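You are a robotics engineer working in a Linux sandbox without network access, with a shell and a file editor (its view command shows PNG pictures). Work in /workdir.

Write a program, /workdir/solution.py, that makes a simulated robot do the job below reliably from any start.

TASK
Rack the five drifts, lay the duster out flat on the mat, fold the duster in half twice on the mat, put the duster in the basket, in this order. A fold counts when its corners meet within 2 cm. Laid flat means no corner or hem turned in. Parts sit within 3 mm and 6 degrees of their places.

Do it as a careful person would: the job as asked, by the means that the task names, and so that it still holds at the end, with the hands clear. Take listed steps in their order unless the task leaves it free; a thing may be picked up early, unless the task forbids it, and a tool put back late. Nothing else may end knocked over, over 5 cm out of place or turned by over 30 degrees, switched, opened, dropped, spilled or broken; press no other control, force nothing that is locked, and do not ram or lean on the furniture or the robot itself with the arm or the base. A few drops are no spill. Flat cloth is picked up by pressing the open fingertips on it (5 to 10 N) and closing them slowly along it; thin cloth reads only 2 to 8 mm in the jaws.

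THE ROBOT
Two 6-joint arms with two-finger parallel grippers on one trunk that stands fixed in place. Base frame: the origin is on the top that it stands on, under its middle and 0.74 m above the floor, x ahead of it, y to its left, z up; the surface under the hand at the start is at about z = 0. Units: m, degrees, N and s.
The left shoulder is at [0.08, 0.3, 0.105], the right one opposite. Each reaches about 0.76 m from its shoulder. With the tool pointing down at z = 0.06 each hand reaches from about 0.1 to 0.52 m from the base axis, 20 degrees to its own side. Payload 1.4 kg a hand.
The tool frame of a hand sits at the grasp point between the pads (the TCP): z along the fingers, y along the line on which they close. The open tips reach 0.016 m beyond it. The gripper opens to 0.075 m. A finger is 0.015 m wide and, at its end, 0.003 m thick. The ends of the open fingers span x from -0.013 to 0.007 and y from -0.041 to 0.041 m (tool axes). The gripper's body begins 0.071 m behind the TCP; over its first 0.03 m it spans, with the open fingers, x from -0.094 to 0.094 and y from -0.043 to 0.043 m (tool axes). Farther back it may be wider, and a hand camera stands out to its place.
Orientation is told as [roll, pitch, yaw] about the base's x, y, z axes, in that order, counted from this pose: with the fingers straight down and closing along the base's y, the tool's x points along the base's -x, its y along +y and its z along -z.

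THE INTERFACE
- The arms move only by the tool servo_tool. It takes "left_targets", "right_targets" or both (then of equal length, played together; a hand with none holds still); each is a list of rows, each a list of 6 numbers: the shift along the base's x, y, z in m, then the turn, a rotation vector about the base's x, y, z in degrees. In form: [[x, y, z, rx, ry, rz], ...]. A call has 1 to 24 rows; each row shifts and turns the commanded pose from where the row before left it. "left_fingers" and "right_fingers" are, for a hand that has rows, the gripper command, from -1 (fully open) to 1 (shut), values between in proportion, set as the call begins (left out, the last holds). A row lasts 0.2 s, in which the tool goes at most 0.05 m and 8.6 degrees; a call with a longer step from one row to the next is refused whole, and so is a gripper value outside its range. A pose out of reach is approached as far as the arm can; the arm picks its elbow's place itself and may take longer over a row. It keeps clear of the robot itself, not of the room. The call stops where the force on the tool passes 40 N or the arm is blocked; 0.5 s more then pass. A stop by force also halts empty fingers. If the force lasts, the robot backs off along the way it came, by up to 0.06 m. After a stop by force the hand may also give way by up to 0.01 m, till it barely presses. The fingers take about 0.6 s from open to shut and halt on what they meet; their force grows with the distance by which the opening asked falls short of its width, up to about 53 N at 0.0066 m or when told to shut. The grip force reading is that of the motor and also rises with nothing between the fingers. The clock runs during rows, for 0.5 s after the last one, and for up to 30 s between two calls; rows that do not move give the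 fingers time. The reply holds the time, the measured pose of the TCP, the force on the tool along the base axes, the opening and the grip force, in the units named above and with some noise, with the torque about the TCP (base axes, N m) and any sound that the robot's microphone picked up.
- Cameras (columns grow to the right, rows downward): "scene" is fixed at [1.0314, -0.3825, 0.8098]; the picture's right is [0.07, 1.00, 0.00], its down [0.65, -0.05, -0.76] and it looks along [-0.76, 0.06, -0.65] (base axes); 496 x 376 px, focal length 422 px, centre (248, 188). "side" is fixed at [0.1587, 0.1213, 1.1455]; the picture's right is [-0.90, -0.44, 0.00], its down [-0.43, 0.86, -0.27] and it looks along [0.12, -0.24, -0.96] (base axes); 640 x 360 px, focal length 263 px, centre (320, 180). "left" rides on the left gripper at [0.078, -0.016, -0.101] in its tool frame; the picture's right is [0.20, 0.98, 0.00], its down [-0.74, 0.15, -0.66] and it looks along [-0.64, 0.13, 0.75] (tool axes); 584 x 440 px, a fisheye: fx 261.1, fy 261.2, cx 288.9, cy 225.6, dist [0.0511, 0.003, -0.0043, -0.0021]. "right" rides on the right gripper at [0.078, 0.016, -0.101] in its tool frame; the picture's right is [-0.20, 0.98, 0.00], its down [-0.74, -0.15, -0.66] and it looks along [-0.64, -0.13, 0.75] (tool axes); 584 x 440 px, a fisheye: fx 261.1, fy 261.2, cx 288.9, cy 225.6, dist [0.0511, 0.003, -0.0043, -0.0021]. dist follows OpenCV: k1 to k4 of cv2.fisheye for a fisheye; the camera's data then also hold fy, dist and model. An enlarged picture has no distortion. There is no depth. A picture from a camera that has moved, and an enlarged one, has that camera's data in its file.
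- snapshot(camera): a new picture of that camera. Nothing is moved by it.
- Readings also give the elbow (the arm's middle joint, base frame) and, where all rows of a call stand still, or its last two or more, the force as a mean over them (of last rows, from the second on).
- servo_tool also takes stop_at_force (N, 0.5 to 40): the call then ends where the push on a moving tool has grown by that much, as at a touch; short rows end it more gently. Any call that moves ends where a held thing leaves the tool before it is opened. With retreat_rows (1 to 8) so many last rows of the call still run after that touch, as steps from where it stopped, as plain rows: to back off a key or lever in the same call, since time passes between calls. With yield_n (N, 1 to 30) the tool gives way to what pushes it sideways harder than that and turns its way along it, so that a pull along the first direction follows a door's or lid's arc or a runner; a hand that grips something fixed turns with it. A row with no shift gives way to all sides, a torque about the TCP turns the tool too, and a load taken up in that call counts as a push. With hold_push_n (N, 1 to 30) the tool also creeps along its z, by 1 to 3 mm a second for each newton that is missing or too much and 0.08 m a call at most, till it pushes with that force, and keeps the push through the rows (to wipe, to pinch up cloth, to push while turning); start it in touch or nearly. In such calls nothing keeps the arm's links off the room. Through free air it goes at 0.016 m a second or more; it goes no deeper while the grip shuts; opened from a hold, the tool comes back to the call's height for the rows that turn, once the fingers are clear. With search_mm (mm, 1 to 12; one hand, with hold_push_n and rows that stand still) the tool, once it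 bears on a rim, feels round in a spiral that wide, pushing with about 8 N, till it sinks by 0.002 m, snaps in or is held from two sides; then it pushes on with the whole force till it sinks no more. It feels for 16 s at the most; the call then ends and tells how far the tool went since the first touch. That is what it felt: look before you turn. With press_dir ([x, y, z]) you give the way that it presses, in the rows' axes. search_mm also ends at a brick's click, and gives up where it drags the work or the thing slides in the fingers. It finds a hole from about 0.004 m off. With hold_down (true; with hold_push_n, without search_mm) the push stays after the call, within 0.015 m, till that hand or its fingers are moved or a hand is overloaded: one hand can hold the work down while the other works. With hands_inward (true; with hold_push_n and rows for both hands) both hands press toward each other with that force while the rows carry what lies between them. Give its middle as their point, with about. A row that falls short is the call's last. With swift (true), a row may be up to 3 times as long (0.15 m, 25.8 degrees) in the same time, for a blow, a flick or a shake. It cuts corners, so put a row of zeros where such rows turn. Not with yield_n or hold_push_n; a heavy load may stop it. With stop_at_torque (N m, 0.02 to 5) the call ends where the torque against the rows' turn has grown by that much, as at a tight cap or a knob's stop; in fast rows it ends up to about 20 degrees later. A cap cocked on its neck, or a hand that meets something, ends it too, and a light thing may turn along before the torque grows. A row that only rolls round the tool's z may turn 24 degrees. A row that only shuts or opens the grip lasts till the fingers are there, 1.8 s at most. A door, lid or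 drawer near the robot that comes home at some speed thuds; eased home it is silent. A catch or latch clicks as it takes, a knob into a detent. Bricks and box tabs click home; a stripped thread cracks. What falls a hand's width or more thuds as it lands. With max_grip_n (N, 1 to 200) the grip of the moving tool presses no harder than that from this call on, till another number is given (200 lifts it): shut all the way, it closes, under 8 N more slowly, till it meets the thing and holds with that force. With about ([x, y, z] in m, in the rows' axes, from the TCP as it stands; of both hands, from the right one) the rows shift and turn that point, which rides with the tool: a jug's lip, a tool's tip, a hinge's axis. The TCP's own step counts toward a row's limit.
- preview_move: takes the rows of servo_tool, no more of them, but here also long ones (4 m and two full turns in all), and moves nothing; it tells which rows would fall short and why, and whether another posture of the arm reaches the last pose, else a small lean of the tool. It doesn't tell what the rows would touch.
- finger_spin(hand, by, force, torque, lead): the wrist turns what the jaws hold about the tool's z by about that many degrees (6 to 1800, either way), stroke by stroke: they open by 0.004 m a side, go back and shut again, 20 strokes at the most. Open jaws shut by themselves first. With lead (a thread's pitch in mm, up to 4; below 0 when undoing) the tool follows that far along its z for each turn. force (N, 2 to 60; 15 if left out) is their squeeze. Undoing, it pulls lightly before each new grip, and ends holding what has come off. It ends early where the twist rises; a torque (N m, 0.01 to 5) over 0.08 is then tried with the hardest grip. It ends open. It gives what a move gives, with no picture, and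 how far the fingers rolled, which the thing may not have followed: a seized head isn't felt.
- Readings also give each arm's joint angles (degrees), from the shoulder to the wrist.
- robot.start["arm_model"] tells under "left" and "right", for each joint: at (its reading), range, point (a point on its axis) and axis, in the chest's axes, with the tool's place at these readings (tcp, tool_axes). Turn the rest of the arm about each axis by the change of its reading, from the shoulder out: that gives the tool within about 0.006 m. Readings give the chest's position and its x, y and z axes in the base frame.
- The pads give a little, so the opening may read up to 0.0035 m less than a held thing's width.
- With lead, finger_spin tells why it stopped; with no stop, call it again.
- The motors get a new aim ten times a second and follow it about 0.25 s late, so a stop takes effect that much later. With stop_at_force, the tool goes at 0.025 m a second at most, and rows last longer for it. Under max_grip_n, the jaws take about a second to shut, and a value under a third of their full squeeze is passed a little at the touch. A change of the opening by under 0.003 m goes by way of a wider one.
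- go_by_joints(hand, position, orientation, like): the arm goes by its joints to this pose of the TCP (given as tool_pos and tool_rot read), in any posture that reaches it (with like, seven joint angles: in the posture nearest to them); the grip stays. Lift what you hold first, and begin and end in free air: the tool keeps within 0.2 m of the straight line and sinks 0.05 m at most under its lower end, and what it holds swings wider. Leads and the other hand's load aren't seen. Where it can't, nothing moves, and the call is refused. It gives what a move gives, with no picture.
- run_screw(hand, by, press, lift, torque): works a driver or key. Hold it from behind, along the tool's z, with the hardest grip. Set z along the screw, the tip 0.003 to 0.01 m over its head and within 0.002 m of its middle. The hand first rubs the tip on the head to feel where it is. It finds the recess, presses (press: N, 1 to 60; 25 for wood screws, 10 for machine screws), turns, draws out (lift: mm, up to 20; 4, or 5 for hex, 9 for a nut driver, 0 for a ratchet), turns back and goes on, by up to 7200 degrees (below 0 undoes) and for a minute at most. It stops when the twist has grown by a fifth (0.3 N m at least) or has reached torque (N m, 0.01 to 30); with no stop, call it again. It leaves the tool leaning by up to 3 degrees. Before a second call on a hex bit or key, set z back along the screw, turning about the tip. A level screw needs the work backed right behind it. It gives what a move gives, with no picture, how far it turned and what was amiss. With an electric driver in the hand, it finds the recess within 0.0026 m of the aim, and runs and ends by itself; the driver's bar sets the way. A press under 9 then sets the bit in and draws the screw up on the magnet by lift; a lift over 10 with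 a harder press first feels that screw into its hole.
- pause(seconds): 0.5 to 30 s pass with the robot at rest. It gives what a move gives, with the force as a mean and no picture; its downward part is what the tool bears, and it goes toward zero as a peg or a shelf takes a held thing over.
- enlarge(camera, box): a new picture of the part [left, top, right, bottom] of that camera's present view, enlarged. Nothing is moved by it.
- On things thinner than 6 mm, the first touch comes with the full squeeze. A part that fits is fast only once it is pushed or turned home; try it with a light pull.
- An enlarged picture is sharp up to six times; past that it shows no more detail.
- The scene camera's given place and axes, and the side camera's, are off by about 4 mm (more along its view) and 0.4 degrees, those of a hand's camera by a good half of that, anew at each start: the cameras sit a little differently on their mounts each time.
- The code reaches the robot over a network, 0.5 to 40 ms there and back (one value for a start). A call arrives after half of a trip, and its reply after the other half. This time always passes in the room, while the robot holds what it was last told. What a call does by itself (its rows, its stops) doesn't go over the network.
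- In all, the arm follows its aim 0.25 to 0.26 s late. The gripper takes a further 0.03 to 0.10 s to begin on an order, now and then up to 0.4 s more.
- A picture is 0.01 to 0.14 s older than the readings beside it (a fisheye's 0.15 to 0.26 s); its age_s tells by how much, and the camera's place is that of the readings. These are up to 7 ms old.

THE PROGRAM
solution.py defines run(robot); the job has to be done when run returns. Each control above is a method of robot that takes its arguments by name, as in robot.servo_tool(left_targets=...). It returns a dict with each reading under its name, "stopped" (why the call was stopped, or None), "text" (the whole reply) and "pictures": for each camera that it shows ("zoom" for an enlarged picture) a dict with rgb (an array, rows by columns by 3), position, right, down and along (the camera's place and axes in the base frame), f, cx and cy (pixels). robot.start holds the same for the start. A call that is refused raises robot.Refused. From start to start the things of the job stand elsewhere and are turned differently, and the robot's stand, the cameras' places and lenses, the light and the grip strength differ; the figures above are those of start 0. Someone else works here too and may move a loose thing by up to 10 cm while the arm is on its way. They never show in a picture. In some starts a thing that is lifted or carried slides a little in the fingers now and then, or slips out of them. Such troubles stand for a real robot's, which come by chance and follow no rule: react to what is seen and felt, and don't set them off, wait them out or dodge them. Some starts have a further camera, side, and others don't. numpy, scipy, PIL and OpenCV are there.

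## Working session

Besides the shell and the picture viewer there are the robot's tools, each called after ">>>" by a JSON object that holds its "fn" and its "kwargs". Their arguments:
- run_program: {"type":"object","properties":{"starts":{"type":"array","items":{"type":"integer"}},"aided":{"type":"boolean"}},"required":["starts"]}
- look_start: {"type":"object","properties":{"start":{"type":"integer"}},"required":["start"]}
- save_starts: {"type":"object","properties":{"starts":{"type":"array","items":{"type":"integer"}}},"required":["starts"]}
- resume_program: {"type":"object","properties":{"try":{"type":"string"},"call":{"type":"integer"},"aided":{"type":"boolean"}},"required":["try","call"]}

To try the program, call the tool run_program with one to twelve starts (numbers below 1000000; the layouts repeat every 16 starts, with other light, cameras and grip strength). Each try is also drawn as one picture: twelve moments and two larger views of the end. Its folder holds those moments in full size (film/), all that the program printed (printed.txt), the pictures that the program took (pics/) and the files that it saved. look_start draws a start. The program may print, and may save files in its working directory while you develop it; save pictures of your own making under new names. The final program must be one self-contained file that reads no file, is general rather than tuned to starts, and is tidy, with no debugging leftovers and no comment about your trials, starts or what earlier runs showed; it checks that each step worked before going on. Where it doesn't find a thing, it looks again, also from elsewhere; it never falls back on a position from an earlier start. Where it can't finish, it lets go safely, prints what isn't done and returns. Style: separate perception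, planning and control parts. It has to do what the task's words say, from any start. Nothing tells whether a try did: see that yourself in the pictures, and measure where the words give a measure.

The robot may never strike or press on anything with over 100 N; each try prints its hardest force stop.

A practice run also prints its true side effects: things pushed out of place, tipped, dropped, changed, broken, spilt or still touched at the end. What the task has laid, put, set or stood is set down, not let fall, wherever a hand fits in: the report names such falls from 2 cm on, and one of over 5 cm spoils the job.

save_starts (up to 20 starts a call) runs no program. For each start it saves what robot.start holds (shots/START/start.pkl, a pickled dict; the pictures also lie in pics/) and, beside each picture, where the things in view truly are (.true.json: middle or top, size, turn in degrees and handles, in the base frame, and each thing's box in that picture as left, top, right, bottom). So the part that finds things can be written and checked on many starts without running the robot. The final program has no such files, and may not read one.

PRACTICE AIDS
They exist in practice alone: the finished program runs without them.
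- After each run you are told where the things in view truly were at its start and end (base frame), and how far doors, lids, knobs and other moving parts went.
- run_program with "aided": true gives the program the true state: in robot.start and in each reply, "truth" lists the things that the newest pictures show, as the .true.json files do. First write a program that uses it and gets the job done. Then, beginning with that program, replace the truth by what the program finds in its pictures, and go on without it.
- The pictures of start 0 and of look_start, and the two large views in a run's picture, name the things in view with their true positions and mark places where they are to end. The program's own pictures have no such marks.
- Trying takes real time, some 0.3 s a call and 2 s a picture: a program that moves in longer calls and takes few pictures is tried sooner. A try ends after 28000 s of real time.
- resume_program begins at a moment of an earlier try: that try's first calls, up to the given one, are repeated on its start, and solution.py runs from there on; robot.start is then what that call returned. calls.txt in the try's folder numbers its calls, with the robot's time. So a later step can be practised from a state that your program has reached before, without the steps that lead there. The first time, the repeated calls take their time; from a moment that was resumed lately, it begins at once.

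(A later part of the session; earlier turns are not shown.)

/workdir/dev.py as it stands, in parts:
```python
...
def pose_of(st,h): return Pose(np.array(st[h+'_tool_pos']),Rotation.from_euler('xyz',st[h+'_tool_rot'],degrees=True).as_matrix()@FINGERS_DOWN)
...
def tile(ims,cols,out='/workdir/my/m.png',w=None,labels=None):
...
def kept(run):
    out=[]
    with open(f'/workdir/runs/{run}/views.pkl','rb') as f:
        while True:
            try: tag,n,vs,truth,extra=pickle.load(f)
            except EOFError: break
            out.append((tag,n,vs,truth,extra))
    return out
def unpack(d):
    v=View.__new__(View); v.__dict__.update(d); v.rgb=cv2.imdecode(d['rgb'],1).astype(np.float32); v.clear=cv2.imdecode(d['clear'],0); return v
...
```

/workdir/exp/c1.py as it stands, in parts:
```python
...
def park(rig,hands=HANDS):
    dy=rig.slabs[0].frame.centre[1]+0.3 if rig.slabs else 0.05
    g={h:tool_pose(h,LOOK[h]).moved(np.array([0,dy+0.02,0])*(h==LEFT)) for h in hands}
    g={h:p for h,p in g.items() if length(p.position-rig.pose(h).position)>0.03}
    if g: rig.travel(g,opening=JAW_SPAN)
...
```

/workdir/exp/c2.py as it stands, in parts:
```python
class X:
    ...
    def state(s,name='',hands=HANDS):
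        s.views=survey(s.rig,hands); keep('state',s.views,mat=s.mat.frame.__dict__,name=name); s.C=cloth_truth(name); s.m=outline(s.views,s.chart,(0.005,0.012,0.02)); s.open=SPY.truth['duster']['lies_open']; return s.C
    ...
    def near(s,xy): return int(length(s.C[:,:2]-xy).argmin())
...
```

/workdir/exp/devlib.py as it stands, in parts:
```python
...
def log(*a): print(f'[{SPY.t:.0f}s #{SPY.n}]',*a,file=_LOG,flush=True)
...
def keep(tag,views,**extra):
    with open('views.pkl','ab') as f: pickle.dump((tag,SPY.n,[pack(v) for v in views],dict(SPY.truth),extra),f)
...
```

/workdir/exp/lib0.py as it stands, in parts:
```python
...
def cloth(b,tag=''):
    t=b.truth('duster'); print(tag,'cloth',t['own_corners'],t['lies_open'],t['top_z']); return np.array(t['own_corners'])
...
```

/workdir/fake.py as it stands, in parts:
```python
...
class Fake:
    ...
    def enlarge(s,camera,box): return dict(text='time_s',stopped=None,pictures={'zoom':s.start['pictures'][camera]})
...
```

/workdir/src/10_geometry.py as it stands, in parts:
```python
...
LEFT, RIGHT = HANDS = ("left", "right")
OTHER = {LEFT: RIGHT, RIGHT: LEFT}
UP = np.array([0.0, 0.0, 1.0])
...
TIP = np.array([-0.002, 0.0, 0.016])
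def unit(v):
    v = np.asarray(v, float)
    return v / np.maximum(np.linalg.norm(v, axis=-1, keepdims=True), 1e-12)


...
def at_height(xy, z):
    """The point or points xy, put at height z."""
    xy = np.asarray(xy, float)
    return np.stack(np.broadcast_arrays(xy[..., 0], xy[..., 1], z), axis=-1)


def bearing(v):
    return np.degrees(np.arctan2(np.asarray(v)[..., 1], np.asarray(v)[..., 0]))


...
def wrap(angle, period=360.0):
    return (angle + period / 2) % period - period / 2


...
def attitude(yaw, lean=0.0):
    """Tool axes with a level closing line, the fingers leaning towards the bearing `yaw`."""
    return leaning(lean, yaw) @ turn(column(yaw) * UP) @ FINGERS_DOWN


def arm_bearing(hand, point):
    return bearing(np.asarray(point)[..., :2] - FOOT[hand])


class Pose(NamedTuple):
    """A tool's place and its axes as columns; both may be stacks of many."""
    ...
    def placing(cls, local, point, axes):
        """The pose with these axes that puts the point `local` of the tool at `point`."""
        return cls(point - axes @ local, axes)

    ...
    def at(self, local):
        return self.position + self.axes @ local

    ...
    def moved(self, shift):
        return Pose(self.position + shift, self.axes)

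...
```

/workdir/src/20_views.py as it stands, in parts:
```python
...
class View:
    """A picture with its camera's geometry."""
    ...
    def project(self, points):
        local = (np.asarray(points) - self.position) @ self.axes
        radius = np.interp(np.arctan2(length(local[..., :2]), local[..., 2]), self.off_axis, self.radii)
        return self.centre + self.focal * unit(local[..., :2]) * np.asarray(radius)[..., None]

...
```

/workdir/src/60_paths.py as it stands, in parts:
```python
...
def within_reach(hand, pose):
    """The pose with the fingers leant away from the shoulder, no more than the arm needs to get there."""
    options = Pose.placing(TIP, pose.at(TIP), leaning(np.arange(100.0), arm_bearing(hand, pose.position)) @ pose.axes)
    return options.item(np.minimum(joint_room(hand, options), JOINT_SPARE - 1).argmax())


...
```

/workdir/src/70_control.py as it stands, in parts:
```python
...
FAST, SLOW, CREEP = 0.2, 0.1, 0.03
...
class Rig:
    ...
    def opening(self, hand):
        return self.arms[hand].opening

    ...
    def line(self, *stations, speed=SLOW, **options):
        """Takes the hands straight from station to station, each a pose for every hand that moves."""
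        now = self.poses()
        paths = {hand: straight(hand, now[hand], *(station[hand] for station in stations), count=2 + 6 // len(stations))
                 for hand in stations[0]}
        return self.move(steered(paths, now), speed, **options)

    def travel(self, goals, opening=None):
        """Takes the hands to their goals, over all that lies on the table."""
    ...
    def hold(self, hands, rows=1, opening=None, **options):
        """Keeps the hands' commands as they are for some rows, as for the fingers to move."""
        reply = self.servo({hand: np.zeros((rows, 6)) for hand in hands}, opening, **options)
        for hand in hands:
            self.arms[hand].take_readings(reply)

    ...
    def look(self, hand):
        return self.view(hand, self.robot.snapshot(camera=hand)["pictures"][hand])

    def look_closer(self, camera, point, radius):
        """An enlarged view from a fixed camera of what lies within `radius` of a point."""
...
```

```bash
cd /workdir; grep -E "PINCH|LAID|STOP|txt|unreach" runs/014_start18/log.txt | cut -c1-190 | head -20; for s in 24 25 26 27 28 29 30 31; do echo == $s; grep -E "PINCH|KITE|LAID|STOP|txt|unreach" runs/015_start$s/log.txt | sed -E 's/^\S+ #/#/; s/PINCH //; s/ +/ /g; s/off \[[^]]*\]//; s/dline \S+ //' | cut -c1-110 | uniq -f2 | head -24; done
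```

```text
[131s #20] PINCH far [1, 4] left dline -1 lean 30 how 0 tilt 0.3 0.7 off [ 8. -1. -6.] Fz 8.2 shift -8 tilt -0.3 W 0.0 41.5 corner 31
[131s #20] PINCH far [1, 4] right dline 0 lean 0 how 0 tilt -0.8 -0.8 off [ 6. -1. -3.] Fz 11.0 shift 2 tilt -0.2 W 0.0 0.1 corner 39
[143s #32] PINCH far [0, 1] left dline 0 lean 30 how 0 tilt 0.6 0.5 off [ 4.  4. -5.] Fz 7.9 shift -9 tilt -1.6 W 0.0 41.5 corner 26
[143s #32] PINCH far [0, 1] right dline 1 lean 0 how 0 tilt -0.6 -0.6 off [-0.  2. -1.] Fz 10.1 shift 5 tilt 0.5 W 0.0 41.9 corner 29
[150s #40]   STOPPED: stopped in row 1 (left hand): the held thing left the tool; the commanded pose is now the measured one
[152s #43] PINCH far [3, 0] left dline 4 lean 30 how 1 tilt -1.3 -0.8 off [ 9. -1. -4.] Fz 10.7 shift 6 tilt 0.2 W 0.0 15.6 corner 61
[152s #43] PINCH far [3, 0] right dline 0 lean 0 how 1 tilt -1.1 -0.7 off [-3. -5. -0.] Fz 13.8 shift 4 tilt 0.4 W 0.0022 53.8 corner 12
[172s #61] PINCH far [0, 2] left dline -2 lean 35 how 1 tilt 1.1 1.1 off [ 4.  4. -6.] Fz 13.1 shift -8 tilt -0.5 W 0.0 31.6 corner 33
[172s #61] PINCH far [0, 2] right dline -3 lean 0 how 1 tilt -0.4 -0.1 off [ 1. -0. -1.] Fz 11.0 shift 2 tilt 0.6 W 0.0022 54.1 corner 17
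[182s #69] PINCH far [3] left dline 2 lean 40 how 1 tilt -2.2 -2.0 off [ 7. -5. -4.] Fz 14.5 shift 6 tilt -0.3 W 0.0 23.9 corner 33
[192s #78] PINCH far [2] left dline 3 lean 40 how 0 tilt -0.3 -0.3 off [ 0. -2. -3.] Fz 7.2 shift 2 tilt 0.5 W 0.0014 54.4 corner 2
[195s #79]   STOPPED: stopped in row 13 (left hand): the held thing left the tool; the commanded pose is now the measured one
[212s #92] LAID style 1 lean 0 modes {'l': 2, 'r': 2} open 0.32 [ 169. -165.   38.] [-16. -13.  19.]
[212s #92] unreachable left [ 0.388 -0.394]
[212s #92] unreachable left [ 0.392 -0.392]
[212s #92] unreachable left [ 0.384 -0.396]
[224s #100] unreachable left [ 0.388 -0.394]
[224s #100] unreachable left [ 0.38  -0.391]
[224s #100] unreachable left [ 0.384 -0.396]
[237s #108] unreachable left [ 0.392 -0.392]
== 24
#18] first right lean 5 how 1 tilt 0.7 0.4  Fz 13.4 shift 5 tilt 2.1 W 0.0038 39.8 corner 27
#26] KITE flip 0 shake 1 len 0.273 miss 0.004 z 0.004 cover 0.31 open 0.3
#41] STOPPED: stopped in row 4 (right hand): the held thing left the tool; the commanded pose is now the measu
#42] trail right lean 0 how 0 tilt 0.3 -0.3  Fz 8.8 shift -1 tilt -0.4 W 0.0 41.1 corner 26
#56] STOPPED: stopped in row 4 (right hand): the held thing left the tool; the commanded pose is now the measu
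#57] trail right lean 0 how 0 tilt 0.4 -0.0  Fz 10.8 shift -1 tilt -0.7 W 0.0 41.2 corner 32
#71] STOPPED: stopped in row 4 (right hand): the held thing left the tool; the commanded pose is now the measu
#72] trail right lean 0 how 0 tilt 0.1 -0.4  Fz 9.6 shift 0 tilt -0.4 W 0.0 0.1 corner 27
#87] trail right lean 0 how 0 tilt 0.4 -0.0  Fz 9.5 shift -2 tilt -0.5 W 0.0 41.5 corner 32
#100] STOPPED: stopped in row 4 (right hand): the held thing left the tool; the commanded pose is now the meas
#101] trail right lean 0 how 1 tilt 0.2 -0.3  Fz 11.7 shift -2 tilt -0.7 W 0.0 0.1 corner 28
#115] STOPPED: stopped in row 4 (right hand): the held thing left the tool; the commanded pose is now the meas
#116] trail right lean 0 how 0 tilt -0.9 -1.3  Fz 7.9 shift 2 tilt -0.9 W 0.0003 0.0 corner 22
#130] STOPPED: stopped in row 4 (right hand): the held thing left the tool; the commanded pose is now the meas
#131] trail right lean 0 how 0 tilt 0.4 -0.1  Fz 11.2 shift -1 tilt -0.2 W 0.0 41.9 corner 30
#144] STOPPED: stopped in row 4 (right hand): the held thing left the tool; the commanded pose is now the meas
#145] trail right lean 0 how 1 tilt 0.5 0.1  Fz 16.0 shift -2 tilt -0.9 W 0.0 39.2 corner 27
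== 25
#18] first right lean 0 how 0 tilt 0.1 0.2  Fz 10.1 shift 9 tilt 2.9 W 0.0025 55.4 corner 16
#26] KITE flip 0 shake 1 len 0.305 miss 0.018 z 0.004 cover 0.45 open 0.29
#41] trail right lean 0 how 1 tilt -1.3 -1.9  Fz 18.7 shift -6 tilt -3.3 W 0.0018 46.2 corner 29
#45] txt: right hand out of reach, approached as far as the arm can: row 1 (row 1: joint 4 at its end (1 is at
#49] KITE flip 0 shake 1 len 0.381 miss 0.011 z 0.005 cover 0.27 open 0.33
#65] trail right lean 0 how 0 tilt 0.1 -0.1  Fz 9.2 shift -1 tilt -0.4 W 0.0025 11.6 corner 18
#71] KITE flip 1 shake 0 len 0.343 miss 0.013 z 0.012 cover 0.31 open 0.33
#87] trail right lean 0 how 1 tilt 0.3 -0.2  Fz 16.7 shift -3 tilt -1.0 W 0.0004 55.3 corner 16
#102] trail right lean 0 how 0 tilt 1.4 1.0  Fz 10.3 shift -4 tilt 0.1 W 0.0024 7.9 corner 22
#108] KITE flip 0 shake 0 len 0.4 miss 0.007 z 0.015 cover 0.16 open 0.35
#117] diag left lean 10 how 0 tilt 0.3 0.2  Fz 6.6 shift 9 tilt 2.8 W 0.0018 55.2 corner 13
#134] apex left lean 25 how 0 tilt 0.0 0.0  Fz 5.6 shift -3 tilt -0.2 W 0.0018 54.4 corner 23
#148] LAID style 0 lean 30 modes None open 0.66 [ -4. -12. 23.] [-10. -23. 5.]
#160] far [3, 1] left lean 40 how 0 tilt -0.8 -1.0  Fz 9.0 shift 3 tilt -0.3 W 0.0 42.2 corner 32
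#160] far [3, 1] right lean 40 how 0 tilt -0.6 -0.6  Fz 10.9 shift 2 tilt -0.4 W 0.0019 31.3 corner 38
#160] unreachable left [ 0.439 -0.176]
#160] unreachable left [ 0.434 -0.177]
#180] far [2, 4] left lean 40 how 1 tilt 1.4 1.4  Fz 3.6 shift -2 tilt 0.9 W 0.0 22.5 corner 44
#180] far [2, 4] right lean 40 how 1 tilt 0.6 0.6  Fz 12.8 shift 3 tilt 1.2 W 0.0016 54.8 corner 33
#180] unreachable left [ 0.444 -0.197]
#180] unreachable left [ 0.448 -0.196]
#199] far [0, 2] left lean 40 how 1 tilt -0.9 -0.8  Fz 3.9 shift 0 tilt -0.7 W 0.0 37.6 corner 42
#199] far [0, 2] right lean 40 how 1 tilt 0.8 0.8  Fz 16.2 shift -7 tilt -1.0 W 0.0025 55.1 corner 32
#199] unreachable left [ 0.455 -0.208]
== 26
#18] first right lean 0 how 0 tilt 0.3 0.2  Fz 9.4 shift 6 tilt 1.4 W 0.0029 14.7 corner 22
#24] KITE flip 1 shake 0 len 0.337 miss 0.019 z 0.006 cover 0.33 open 0.32
#41] trail right lean 0 how 0 tilt -0.3 -0.7  Fz 11.5 shift 6 tilt 1.0 W 0.0009 0.1 corner 37
#55] STOPPED: stopped in row 4 (right hand): the held thing left the tool; the commanded pose is now the measu
#56] trail right lean 0 how 0 tilt -0.2 -0.5  Fz 10.5 shift 0 tilt -0.5 W 0.0004 0.0 corner 30
#69] STOPPED: stopped in row 4 (right hand): the held thing left the tool; the commanded pose is now the measu
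#70] trail right lean 0 how 1 tilt -0.2 -0.8  Fz 25.5 shift 8 tilt 1.1 W 0.0 1.2 corner 25
#85] trail right lean 0 how 0 tilt 0.9 0.7  Fz 11.1 shift 2 tilt 1.2 W 0.0 40.3 corner 36
#98] STOPPED: stopped in row 4 (right hand): the held thing left the tool; the commanded pose is now the measu
#99] trail right lean 0 how 1 tilt -0.0 -0.3  Fz 18.4 shift 8 tilt 1.5 W 0.0 0.3 corner 27
#112] STOPPED: stopped in row 4 (right hand): the held thing left the tool; the commanded pose is now the meas
#113] trail right lean 0 how 1 tilt -0.4 -1.2  Fz 26.6 shift 9 tilt 0.9 W 0.0 35.4 corner 26
#126] STOPPED: stopped in row 4 (right hand): the held thing left the tool; the commanded pose is now the meas
#127] trail right lean 0 how 1 tilt 1.0 0.8  Fz 20.5 shift 5 tilt 1.7 W 0.0 12.8 corner 24
#140] STOPPED: stopped in row 4 (right hand): the held thing left the tool; the commanded pose is now the meas
#141] trail right lean 0 how 1 tilt 0.1 -0.2  Fz 25.4 shift 7 tilt 1.1 W 0.0 39.9 corner 26
== 27
#17] first right lean 0 how 1 tilt -0.4 0.0  Fz 12.1 shift -5 tilt -0.8 W 0.0019 50.9 corner 33
#25] KITE flip 0 shake 1 len 0.289 miss 0.044 z 0.004 cover 0.42 open 0.29
#41] trail right lean 0 how 0 tilt -0.5 -1.3  Fz 11.0 shift 0 tilt -1.3 W 0.0021 7.8 corner 51
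#45] txt: right hand out of reach, approached as far as the arm can: row 1 (row 1: joint 4 at its end (1 is at
#49] KITE flip 1 shake 1 len 0.339 miss 0.091 z 0.007 cover 0.38 open 0.31
#65] trail right lean 0 how 1 tilt 0.4 -0.5  Fz 11.8 shift 3 tilt 0.2 W 0.0021 51.0 corner 52
#71] KITE flip 0 shake 0 len 0.318 miss 0.056 z 0.004 cover 0.38 open 0.32
#87] trail right lean 0 how 0 tilt 0.2 -0.4  Fz 11.8 shift 1 tilt -0.5 W 0.0023 7.1 corner 35
#91] txt: right hand out of reach, approached as far as the arm can: row 1 (row 1: joint 4 at its end (1 is at
#95] KITE flip 0 shake 1 len 0.296 miss 0.069 z 0.005 cover 0.41 open 0.26
#111] trail right lean 0 how 0 tilt -1.4 -1.9  Fz 12.0 shift -5 tilt -3.0 W 0.0021 51.4 corner 63
#119] KITE flip 0 shake 1 len 0.268 miss 0.024 z 0.004 cover 0.35 open 0.24
#133] trail right lean 0 how 1 tilt 0.3 0.6  Fz 13.0 shift 9 tilt 2.5 W 0.0042 49.0 corner 13
#139] KITE flip 0 shake 0 len 0.285 miss 0.028 z 0.004 cover 0.34 open 0.31
#153] STOPPED: stopped in row 4 (right hand): the held thing left the tool; the commanded pose is now the meas
#154] trail right lean 0 how 1 tilt -0.9 -0.6  Fz 16.7 shift 4 tilt 0.5 W 0.0 2.1 corner 28
#166] STOPPED: stopped in row 4 (right hand): the held thing left the tool; the commanded pose is now the meas
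#167] trail right lean 0 how 0 tilt -0.5 -0.1  Fz 10.9 shift 0 tilt 0.0 W 0.0006 0.1 corner 32
#179] STOPPED: stopped in row 4 (right hand): the held thing left the tool; the commanded pose is now the meas
#180] trail right lean 0 how 0 tilt -0.1 0.2  Fz 9.9 shift -1 tilt 0.1 W 0.0004 0.1 corner 31
== 28
#18] first right lean 0 how 0 tilt -0.4 0.1  Fz 11.1 shift -1 tilt -0.0 W 0.0023 56.9 corner 31
#26] KITE flip 0 shake 1 len 0.349 miss 0.009 z 0.01 cover 0.25 open 0.35
#41] trail right lean 0 how 0 tilt -0.4 -0.1  Fz 10.0 shift -1 tilt -0.2 W 0.0016 56.6 corner 19
#47] KITE flip 0 shake 0 len 0.38 miss 0.006 z 0.004 cover 0.34 open 0.47
#62] STOPPED: stopped in row 4 (right hand): the held thing left the tool; the commanded pose is now the measu
#63] trail right lean 0 how 1 tilt 0.6 0.2  Fz 11.9 shift 1 tilt 0.2 W 0.0 43.8 corner 28
#77] STOPPED: stopped in row 4 (right hand): the held thing left the tool; the commanded pose is now the measu
#78] trail right lean 0 how 0 tilt 0.8 0.3  Fz 9.9 shift -2 tilt -0.3 W 0.0008 0.0 corner 25
#93] trail right lean 0 how 0 tilt 0.7 0.4  Fz 8.5 shift -3 tilt -0.4 W 0.0023 7.0 corner 17
#99] KITE flip 1 shake 0 len 0.342 miss 0.009 z 0.004 cover 0.28 open 0.39
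#114] STOPPED: stopped in row 4 (right hand): the held thing left the tool; the commanded pose is now the meas
#115] trail right lean 0 how 1 tilt 0.7 0.2  Fz 12.0 shift -2 tilt -0.1 W 0.0 35.4 corner 23
#129] STOPPED: stopped in row 4 (right hand): the held thing left the tool; the commanded pose is now the meas
#130] trail right lean 0 how 0 tilt 0.8 0.5  Fz 10.0 shift -2 tilt -0.1 W 0.0003 0.0 corner 26
#143] STOPPED: stopped in row 4 (right hand): the held thing left the tool; the commanded pose is now the meas
#144] trail right lean 0 how 1 tilt -0.1 -0.4  Fz 15.8 shift 0 tilt -0.1 W 0.0 43.5 corner 18
#157] STOPPED: stopped in row 4 (right hand): the held thing left the tool; the commanded pose is now the meas
#158] trail right lean 0 how 1 tilt -0.0 -0.2  Fz 9.1 shift -1 tilt -0.6 W 0.0 43.5 corner 21
== 29
#18] first right lean 0 how 0 tilt 0.1 -0.1  Fz 9.5 shift 4 tilt 0.1 W 0.003 7.2 corner 36
#26] KITE flip 1 shake 1 len 0.271 miss 0.026 z 0.017 cover 0.43 open 0.33
#41] trail right lean 0 how 1 tilt 0.1 0.4  Fz 16.3 shift -3 tilt -0.2 W 0.0022 52.8 corner 29
#49] KITE flip 1 shake 1 len 0.334 miss 0.014 z 0.004 cover 0.36 open 0.38
#64] trail right lean 0 how 1 tilt 0.9 0.3  Fz 11.7 shift -2 tilt -0.4 W 0.0018 53.1 corner 40
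#68] txt: right hand out of reach, approached as far as the arm can: row 1 (row 1: joint 4 at its end (1 is at
#72] KITE flip 1 shake 1 len 0.335 miss 0.047 z 0.004 cover 0.39 open 0.28
#89] trail right lean 0 how 0 tilt 0.4 -0.0  Fz 11.2 shift 1 tilt 0.3 W 0.0032 10.0 corner 27
#93] txt: right hand out of reach, approached as far as the arm can: row 1 (row 1: joint 4 at its end (1 is at
#97] KITE flip 1 shake 1 len 0.268 miss 0.004 z 0.013 cover 0.19 open 0.2
#113] trail right lean 0 how 1 tilt 1.4 0.9  Fz 14.4 shift -1 tilt 0.4 W 0.0022 53.1 corner 36
#121] KITE flip 0 shake 1 len 0.314 miss 0.008 z 0.004 cover 0.35 open 0.27
#137] trail right lean 0 how 0 tilt -0.4 -0.9  Fz 9.2 shift 3 tilt -0.1 W 0.0 40.8 corner 52
#151] trail right lean 0 how 1 tilt 0.6 0.2  Fz 19.8 shift 4 tilt 1.0 W 0.0 40.8 corner 58
#165] trail right lean 0 how 1 tilt 0.1 -0.2  Fz 17.8 shift -4 tilt -1.0 W 0.0022 53.6 corner 40
#173] KITE flip 0 shake 1 len 0.279 miss 0.005 z 0.009 cover 0.28 open 0.26
#188] trail right lean 0 how 0 tilt -0.2 -0.0  Fz 10.6 shift 0 tilt -0.0 W 0.0026 8.8 corner 24
#196] KITE flip 0 shake 1 len 0.337 miss 0.034 z 0.009 cover 0.43 open 0.31
== 30
#17] first right lean 0 how 1 tilt -0.1 0.2  Fz 12.2 shift -8 tilt -1.5 W 0.0025 58.4 corner 28
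#23] KITE flip 1 shake 0 len 0.295 miss 0.008 z 0.004 cover 0.34 open 0.3
#39] STOPPED: stopped in row 4 (right hand): the held thing left the tool; the commanded pose is now the measu
#40] trail right lean 0 how 0 tilt -0.4 -0.8  Fz 10.6 shift 1 tilt -0.2 W 0.0 45.0 corner 24
#53] STOPPED: stopped in row 4 (right hand): the held thing left the tool; the commanded pose is now the measu
#54] trail right lean 0 how 1 tilt -0.3 -0.8  Fz 17.3 shift 1 tilt -0.4 W 0.0 20.7 corner 21
#67] STOPPED: stopped in row 4 (right hand): the held thing left the tool; the commanded pose is now the measu
#68] trail right lean 0 how 1 tilt -0.2 -0.4  Fz 10.9 shift 1 tilt -0.5 W 0.0 0.0 corner 22
#82] trail right lean 0 how 1 tilt 0.0 -0.4  Fz 14.2 shift 0 tilt -0.1 W 0.0011 59.5 corner 25
#88] KITE flip 1 shake 0 len 0.372 miss 0.009 z 0.004 cover 0.21 open 0.37
#97] diag left lean 0 how 0 tilt 0.7 0.8  Fz 9.6 shift 6 tilt 2.9 W 0.0027 9.9 corner 12
#114] apex left lean 15 how 0 tilt -0.0 0.1  Fz 6.0 shift -2 tilt -0.7 W 0.0 6.8 corner 23
#126] apex left lean 15 how 0 tilt 0.3 0.6  Fz 6.5 shift -5 tilt -0.3 W 0.0 45.5 corner 29
#138] apex left lean 15 how 0 tilt -0.1 -0.0  Fz 7.3 shift -2 tilt -0.5 W 0.0 45.5 corner 29
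== 31
#17] first right lean 0 how 1 tilt -0.8 -0.3  Fz 11.6 shift -8 tilt -2.0 W 0.0017 50.2 corner 18
#23] KITE flip 1 shake 0 len 0.244 miss 0.023 z 0.004 cover 0.36 open 0.31
#38] trail right lean 0 how 1 tilt -0.3 -0.8  Fz 16.2 shift 5 tilt -0.2 W 0.0024 50.8 corner 23
#44] KITE flip 1 shake 0 len 0.259 miss 0.023 z 0.028 cover 0.23 open 0.3
#60] trail right lean 0 how 1 tilt 0.6 0.2  Fz 10.1 shift -2 tilt -0.3 W 0.0022 51.2 corner 34
#66] KITE flip 1 shake 0 len 0.339 miss 0.006 z 0.004 cover 0.28 open 0.44
#83] trail right lean 0 how 0 tilt 0.2 -0.3  Fz 10.3 shift -0 tilt -0.1 W 0.0024 7.3 corner 34
#87] txt: right hand out of reach, approached as far as the arm can: row 1 (row 1: joint 4 at its end (1 is at
#91] KITE flip 1 shake 1 len 0.394 miss 0.01 z 0.028 cover 0.16 open 0.31
#99] diag left lean 0 how 1 tilt 0.3 -0.2  Fz 3.7 shift -3 tilt -0.1 W 0.0022 51.0 corner 32
#115] apex left lean 20 how 1 tilt 0.2 0.2  Fz 8.2 shift -1 tilt -0.1 W 0.0 39.4 corner 31
#126] apex left lean 20 how 1 tilt 0.0 0.0  Fz 6.1 shift -1 tilt -0.1 W 0.0 27.4 corner 33
#137] apex left lean 20 how 1 tilt 0.1 -0.0  Fz 5.3 shift 1 tilt 0.0 W 0.0019 44.7 corner 25
#144] txt: left hand out of reach, approached as far as the arm can: row 1 (row 1: the arm would meet the robo
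#153] LAID style 2 lean 0 modes None open 0.84 [31. 2. 6.] [ 2. 26. 38.]
#162] STOPPED: stopped in row 4 (right hand): the held thing left the tool; the commanded pose is now the meas
#164] far [3, 2] left lean 30 how 1 tilt 0.6 0.5  Fz 2.7 shift 2 tilt 1.3 W 0.0 39.5 corner 29
#164] far [3, 2] right lean 0 how 1 tilt -1.1 -0.9  Fz 12.5 shift 4 tilt 0.2 W 0.0 36.0 corner 14
#174] STOPPED: stopped in row 4 (right hand): the held thing left the tool; the commanded pose is now the meas
#176] far [3, 3] left lean 30 how 0 tilt 1.2 1.2  Fz 4.8 shift 4 tilt 3.0 W 0.0017 26.5 corner 20
#176] far [3, 3] right lean 0 how 0 tilt -0.6 -0.5  Fz 9.6 shift 3 tilt 0.2 W 0.0 0.1 corner 31
#185] far [1] right lean 0 how 0 tilt -0.6 -0.5  Fz 10.4 shift 7 tilt 1.3 W 0.0 0.0 corner 26
#204] far [0, 2] left lean 25 how 0 tilt 0.4 0.4  Fz 5.4 shift -5 tilt -0.3 W 0.0 40.2 corner 23
#204] far [0, 2] right lean 0 how 0 tilt -0.4 -0.2  Fz 9.2 shift 4 tilt 0.9 W 0.0022 51.2 corner 22
```

```bash
cd /workdir
grep -hE "HANG|SHAKEN" runs/015_start{25,27,29,31}/log.txt | sed -E 's/^\S+ \S+ //' | tr '\n' ' ' | sed 's/HANG/\nHANG/g' | grep SHAKEN; python3 - <<E
from dev import *
ims=[];lab=[]
for s in (25,27,29,31):
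    for tag,n,vs,truth,ex in kept(f'015_start{s}'):
        if tag=='pic' and ex['name'] in('hang','shaken','hung'): ims.append(unpack(vs[0]).rgb); lab.append(f"{s} #{n} {ex['name']}")
tile(ims[:40],8,w=230,labels=lab,out='/workdir/my/m2.png')
E
```

```text
HANG [0.018 0.199 0.278 0.364] SHAKEN [0.018 0.196 0.27  0.362] 
HANG [0.036 0.234 0.251 0.369] SHAKEN [0.033 0.23  0.25  0.369] 
HANG [0.044 0.169 0.271 0.357] SHAKEN [0.044 0.176 0.273 0.36 ] 
HANG [0.052 0.197 0.301 0.346] SHAKEN [0.053 0.194 0.299 0.346] 
HANG [0.064 0.227 0.242 0.355] SHAKEN [0.065 0.223 0.241 0.355] 
HANG [0.096 0.14  0.241 0.277] SHAKEN [0.099 0.144 0.242 0.276] 
HANG [0.037 0.17  0.305 0.365] SHAKEN [0.027 0.173 0.307 0.367] 
HANG [0.028 0.277 0.281 0.382] SHAKEN [0.03  0.273 0.285 0.397] 
HANG [0.038 0.283 0.288 0.408] SHAKEN [0.038 0.274 0.287 0.412] 
HANG [0.032 0.235 0.264 0.375] SHAKEN [0.033 0.235 0.262 0.373] 
HANG [0.027 0.244 0.281 0.387] SHAKEN [0.024 0.236 0.277 0.382] 
HANG [0.06  0.089 0.188 0.281] SHAKEN [0.073 0.089 0.188 0.282] 
HANG [0.018 0.261 0.261 0.387] SHAKEN [0.018 0.252 0.259 0.386] 
HANG [0.03  0.271 0.296 0.423] SHAKEN [0.031 0.27  0.293 0.422] 
```

View /workdir/my/m2.png

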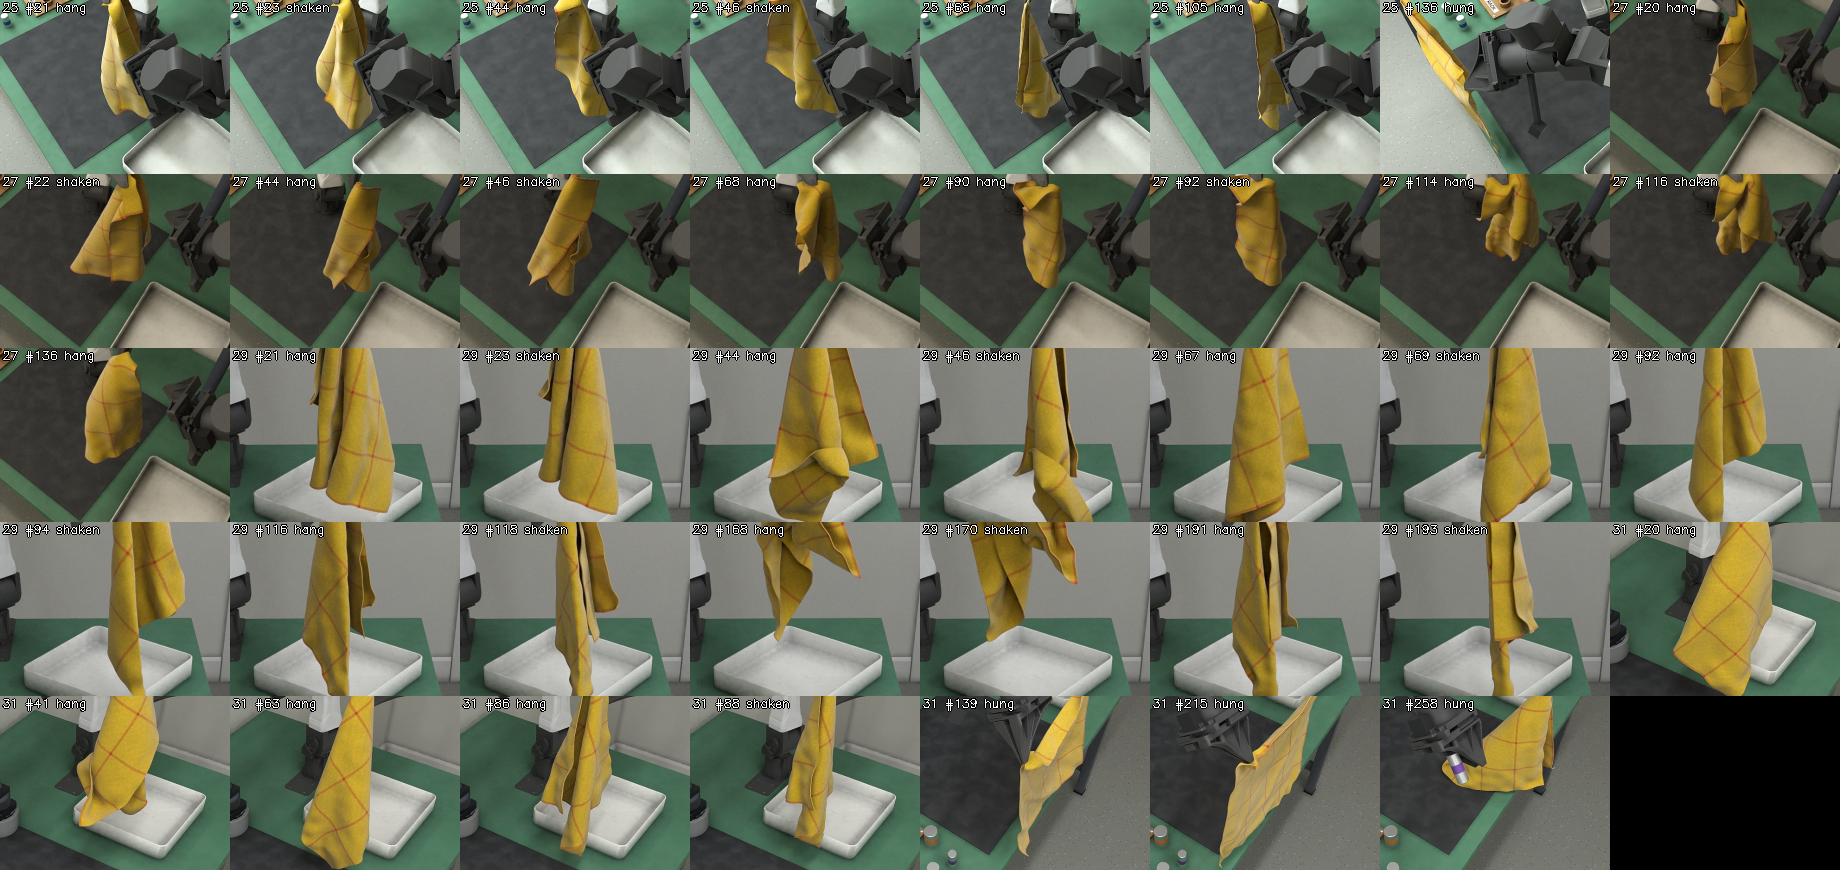

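```bash
cd /workdir
cat > exp/e12.py <<'E'
def tipzoom(rig,h,r=0.045):
    v=View(rig.robot.start['pictures'][h]) if False else None
    pic=rig.robot.enlarge(camera=h,box=[195,160,385,303])['pictures']['zoom']; return View(pic)
def main(robot):
    x=X(robot); rig=x.rig; C=x.state(); c=C[:,:2].mean(0); FL,FR,NL=[x.near(c+d) for d in ([.15,.15],[.15,-.15],[-.15,.15])]
    plan=[(LEFT,FL,.05,.02,0,30),(LEFT,FL,.06,.035,0,30),(LEFT,FL,.075,.03,0,30),(LEFT,FL,.075,.043,0,30),(LEFT,NL,.05,.025,90,10),(LEFT,NL,.06,.025,90,10),(LEFT,NL,.06,.035,90,10),
          (RIGHT,FR,.04,.02,90,0),(RIGHT,FR,.055,.02,90,0),(RIGHT,FR,.05,.03,90,0),(RIGHT,FR,.05,.03,90,25),(RIGHT,FR,.05,.02,0,0),(RIGHT,FR,.04,.0,0,0),(RIGHT,FR,.05,.03,0,0),
          (RIGHT,FL,.04,.02,90,25),(RIGHT,FL,.04,.02,90,-12)]
    for k,(h,i,w,d,phi,lean) in enumerate(plan):
        park(rig,[OTHER[h]]); C=np.array(SPY.truth['duster']['own_corners']); U=unit(c-C[i,:2]); spot=C[i,:2]+d*U; b=arm_bearing(h,spot)
        yaw=b+wrap(bearing(U)+phi-90-b,180); p=Pose.placing(TIP,at_height(spot,0.005+0.006*abs(np.sin(np.radians(lean)))),attitude(yaw,lean))
        rig.travel({h:within_reach(h,p.moved(0.045*UP))},opening=w); rig.look(h)
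        rig.line({h:p.moved(0.015*UP)},free=False); rig.line({h:p.moved(-0.004*UP)},speed=CREEP,free=False); rig.hold([h],5,hold_push_n=8,press_dir=[0,0,-1]); z=[tipzoom(rig,h)]
        rig.hold([h],3,opening=w*0.4,hold_push_n=8,press_dir=[0,0,-1]); z.append(tipzoom(rig,h))
        rig.hold([h],3,opening=0,hold_push_n=8,press_dir=[0,0,-1]); z.append(tipzoom(rig,h)); w0=rig.opening(h),SPY.last[h+'_grasp_force']
        rig.line({h:p.moved(0.045*UP+at_height(0.015*U,0))},free=False); z.append(tipzoom(rig,h)); z.append(rig.look_closer('scene',p.at(TIP)+0.02*UP,0.05))
        log('PINCH',k,h,w,d,phi,lean,'shut',w0,'lifted',rig.opening(h),SPY.last[h+'_grasp_force'])
        rig.line({h:p.moved(0.01*UP)},free=False); rig.line({h:p.moved(-0.002*UP)},speed=CREEP,free=False); rig.hold([h],2,opening=w); rig.line({h:p.moved(0.07*UP)},free=False)
        z.append(rig.look_closer('scene',p.at(TIP)+0.02*UP,0.05)); log('  REL',(1000*(np.array(SPY.truth['duster']['own_corners'])[i]-C[i])).round())
        keep('z',z,name=f'{k} {h[0]} w{w} d{d} p{phi} l{lean}')
E
./mk c1 c2 e12 && python3 fake.py 0 "
t=[t for t in f.start['truth'] if t['name']=='duster'][0]; t['lies_open']=0.9; t['own_corners']=[[.125,-.14,.004],[.425,-.14,.004],[.425,-.44,.004],[.125,-.44,.004]]"; python3 - <<E
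from dev import *
st=pickle.load(open('shots/0/start.pkl','rb'))
for h in HANDS:
    v=View(st['pictures'][h]); p=pose_of(st,h); print(v.project(np.array([p.at(TIP+[0,y,0]) for y in (-0.04,0,0.04)])))
E
```

```text
real 6 cpu 7
calls 179 time 262.8999999999997
[[215.4305 185.5846]
 [288.1855 197.2694]
 [356.2854 209.3413]]
[[221.0682 210.3819]
 [289.2747 198.2363]
 [362.1386 186.4308]]
```

```bash
cd /workdir; sed -i 's/box=\[195,160,385,303\]/box=[199,125,379,261]/' exp/e12.py; ./mk c1 c2 e12
```

```text
(no output)
```

>>> {"fn": "resume_program", "kwargs": {"try": "013_start18", "call": 58, "aided": true}}

```text
start 18: the program ran to its end; ended at 442 s after 297 calls; force stops 0; side effects: none; picture: runs/016_start18/film.png
truly, at the start (base frame, m): red bearing drift middle [0.355, -0.641, 0.025], turned 169.0 degrees; purple bearing drift middle [0.279, -0.804, 0.025], turned -100.0 degrees; blue bearing drift middle [0.417, -0.64, 0.025], turned -56.0 degrees; green bearing drift middle [0.401, -0.736, 0.025], turned -115.0 degrees; orange bearing drift middle [0.352, -0.593, 0.025], turned -52.0 degrees; duster middle [0.257, -0.333, 0.027], its own corners [[0.227, -0.379, 0.005], [0.162, -0.323, 0.005], [0.284, -0.336, 0.065], [0.33, -0.383, 0.004]], 20% lying open; mat top [0.22, -0.3, 0.003], turned 90.0 degrees; cloth basket top [0.294, 0.088, 0.004], turned 102.0 degrees; basket middle [0.294, 0.088, 0.02], turned 102.0 degrees; clipboard middle [-0.105, -0.72, 0.009], turned 176.0 degrees
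truly, at the end (base frame, m): red bearing drift middle [0.355, -0.641, 0.025], turned 169.0 degrees; purple bearing drift middle [0.279, -0.804, 0.025], turned -100.0 degrees; blue bearing drift middle [0.417, -0.64, 0.025], turned -56.0 degrees; green bearing drift middle [0.401, -0.736, 0.025], turned -115.0 degrees; orange bearing drift middle [0.352, -0.593, 0.025], turned -52.0 degrees; duster middle [0.297, -0.295, 0.008], its own corners [[0.122, -0.407, 0.015], [0.381, -0.451, 0.004], [0.462, -0.176, 0.009], [0.205, -0.115, 0.018]], 84% lying open; mat top [0.22, -0.3, 0.003], turned 90.0 degrees; cloth basket top [0.294, 0.088, 0.004], turned 102.0 degrees; basket middle [0.294, 0.088, 0.02], turned 102.0 degrees
real 463 cpu 7
```

```bash
cd /workdir; grep -E "PINCH|REL|STOP|txt" runs/016_start18/log.txt | cut -c1-120; python3 - <<E
from dev import *
ims=[];lab=[]
for tag,n,vs,truth,ex in kept('016_start18'):
    if tag=='z':
        for v in vs: ims.append(255*(unpack(v).rgb/255)**0.7); lab.append(ex['name'] if v is vs[0] else '')
tile(ims[:48],6,w=280,labels=lab[:48]); tile(ims[48:],6,w=280,labels=lab[48:],out='/workdir/my/m2.png')
E
```

```text
[126s #21] PINCH 0 left 0.05 0.02 0 30 shut (0.0, 41.6) lifted 0.0 41.4
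[132s #26]   REL [ -5. -12.  15.]
[143s #39] PINCH 1 left 0.06 0.035 0 30 shut (0.002, 53.8) lifted 0.002 54.1
[154s #44]   REL [-12.   1. -14.]
[170s #57] PINCH 2 left 0.075 0.03 0 30 shut (0.0025, 13.8) lifted 0.0025 14.5
[176s #62]   REL [ 7. -5. 19.]
[188s #75] PINCH 3 left 0.075 0.043 0 30 shut (0.0031, 54.3) lifted 0.0028 53.7
[194s #80]   REL [ 21. -32.   0.]
[211s #93] PINCH 4 left 0.05 0.025 90 10 shut (0.002, 12.6) lifted 0.0017 12.2
[217s #98]   REL [8. 4. 0.]
[233s #111] PINCH 5 left 0.06 0.025 90 10 shut (0.0034, 7.0) lifted 0.002 54.4
[239s #116]   REL [ 0. -5.  8.]
[250s #129] PINCH 6 left 0.06 0.035 90 10 shut (0.0028, 53.6) lifted 0.0028 53.1
[256s #134]   REL [7. 2. 9.]
[269s #142]   STOPPED: stopped in row 2 (right hand): the held thing left the tool; the commanded pose is now the measur
[277s #148] PINCH 7 right 0.04 0.02 90 0 shut (0.0, 2.8) lifted 0.0 0.1
[283s #153]   REL [ 2. -5.  0.]
[298s #166] PINCH 8 right 0.055 0.02 90 0 shut (0.0034, 7.4) lifted 0.002 53.8
[304s #171]   REL [-10.   3.  25.]
[320s #184] PINCH 9 right 0.05 0.03 90 0 shut (0.0031, 10.7) lifted 0.0028 9.1
[327s #189]   REL [-27. -17. -22.]
[339s #202] PINCH 10 right 0.05 0.03 90 25 shut (0.0028, 22.0) lifted 0.0028 22.1
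[346s #207]   REL [-16.  -9.  -3.]
[364s #220] PINCH 11 right 0.05 0.02 0 0 shut (0.0034, 16.2) lifted 0.0034 16.1
[371s #225]   REL [ 4. -2.  0.]
[382s #238] PINCH 12 right 0.04 0.0 0 0 shut (0.002, 53.8) lifted 0.002 54.5
[388s #243]   REL [13. -5.  0.]
[399s #256] PINCH 13 right 0.05 0.03 0 0 shut (0.0022, 54.0) lifted 0.0022 54.1
[405s #261]   REL [-12.  16.   0.]
[418s #274] PINCH 14 right 0.04 0.02 90 25 shut (0.0017, 53.6) lifted 0.0017 54.4
[424s #279]   REL [-3.  4.  0.]
[436s #292] PINCH 15 right 0.04 0.02 90 -12 shut (0.0017, 51.7) lifted 0.0017 51.2
[442s #297]   REL [9. 8. 4.]
```

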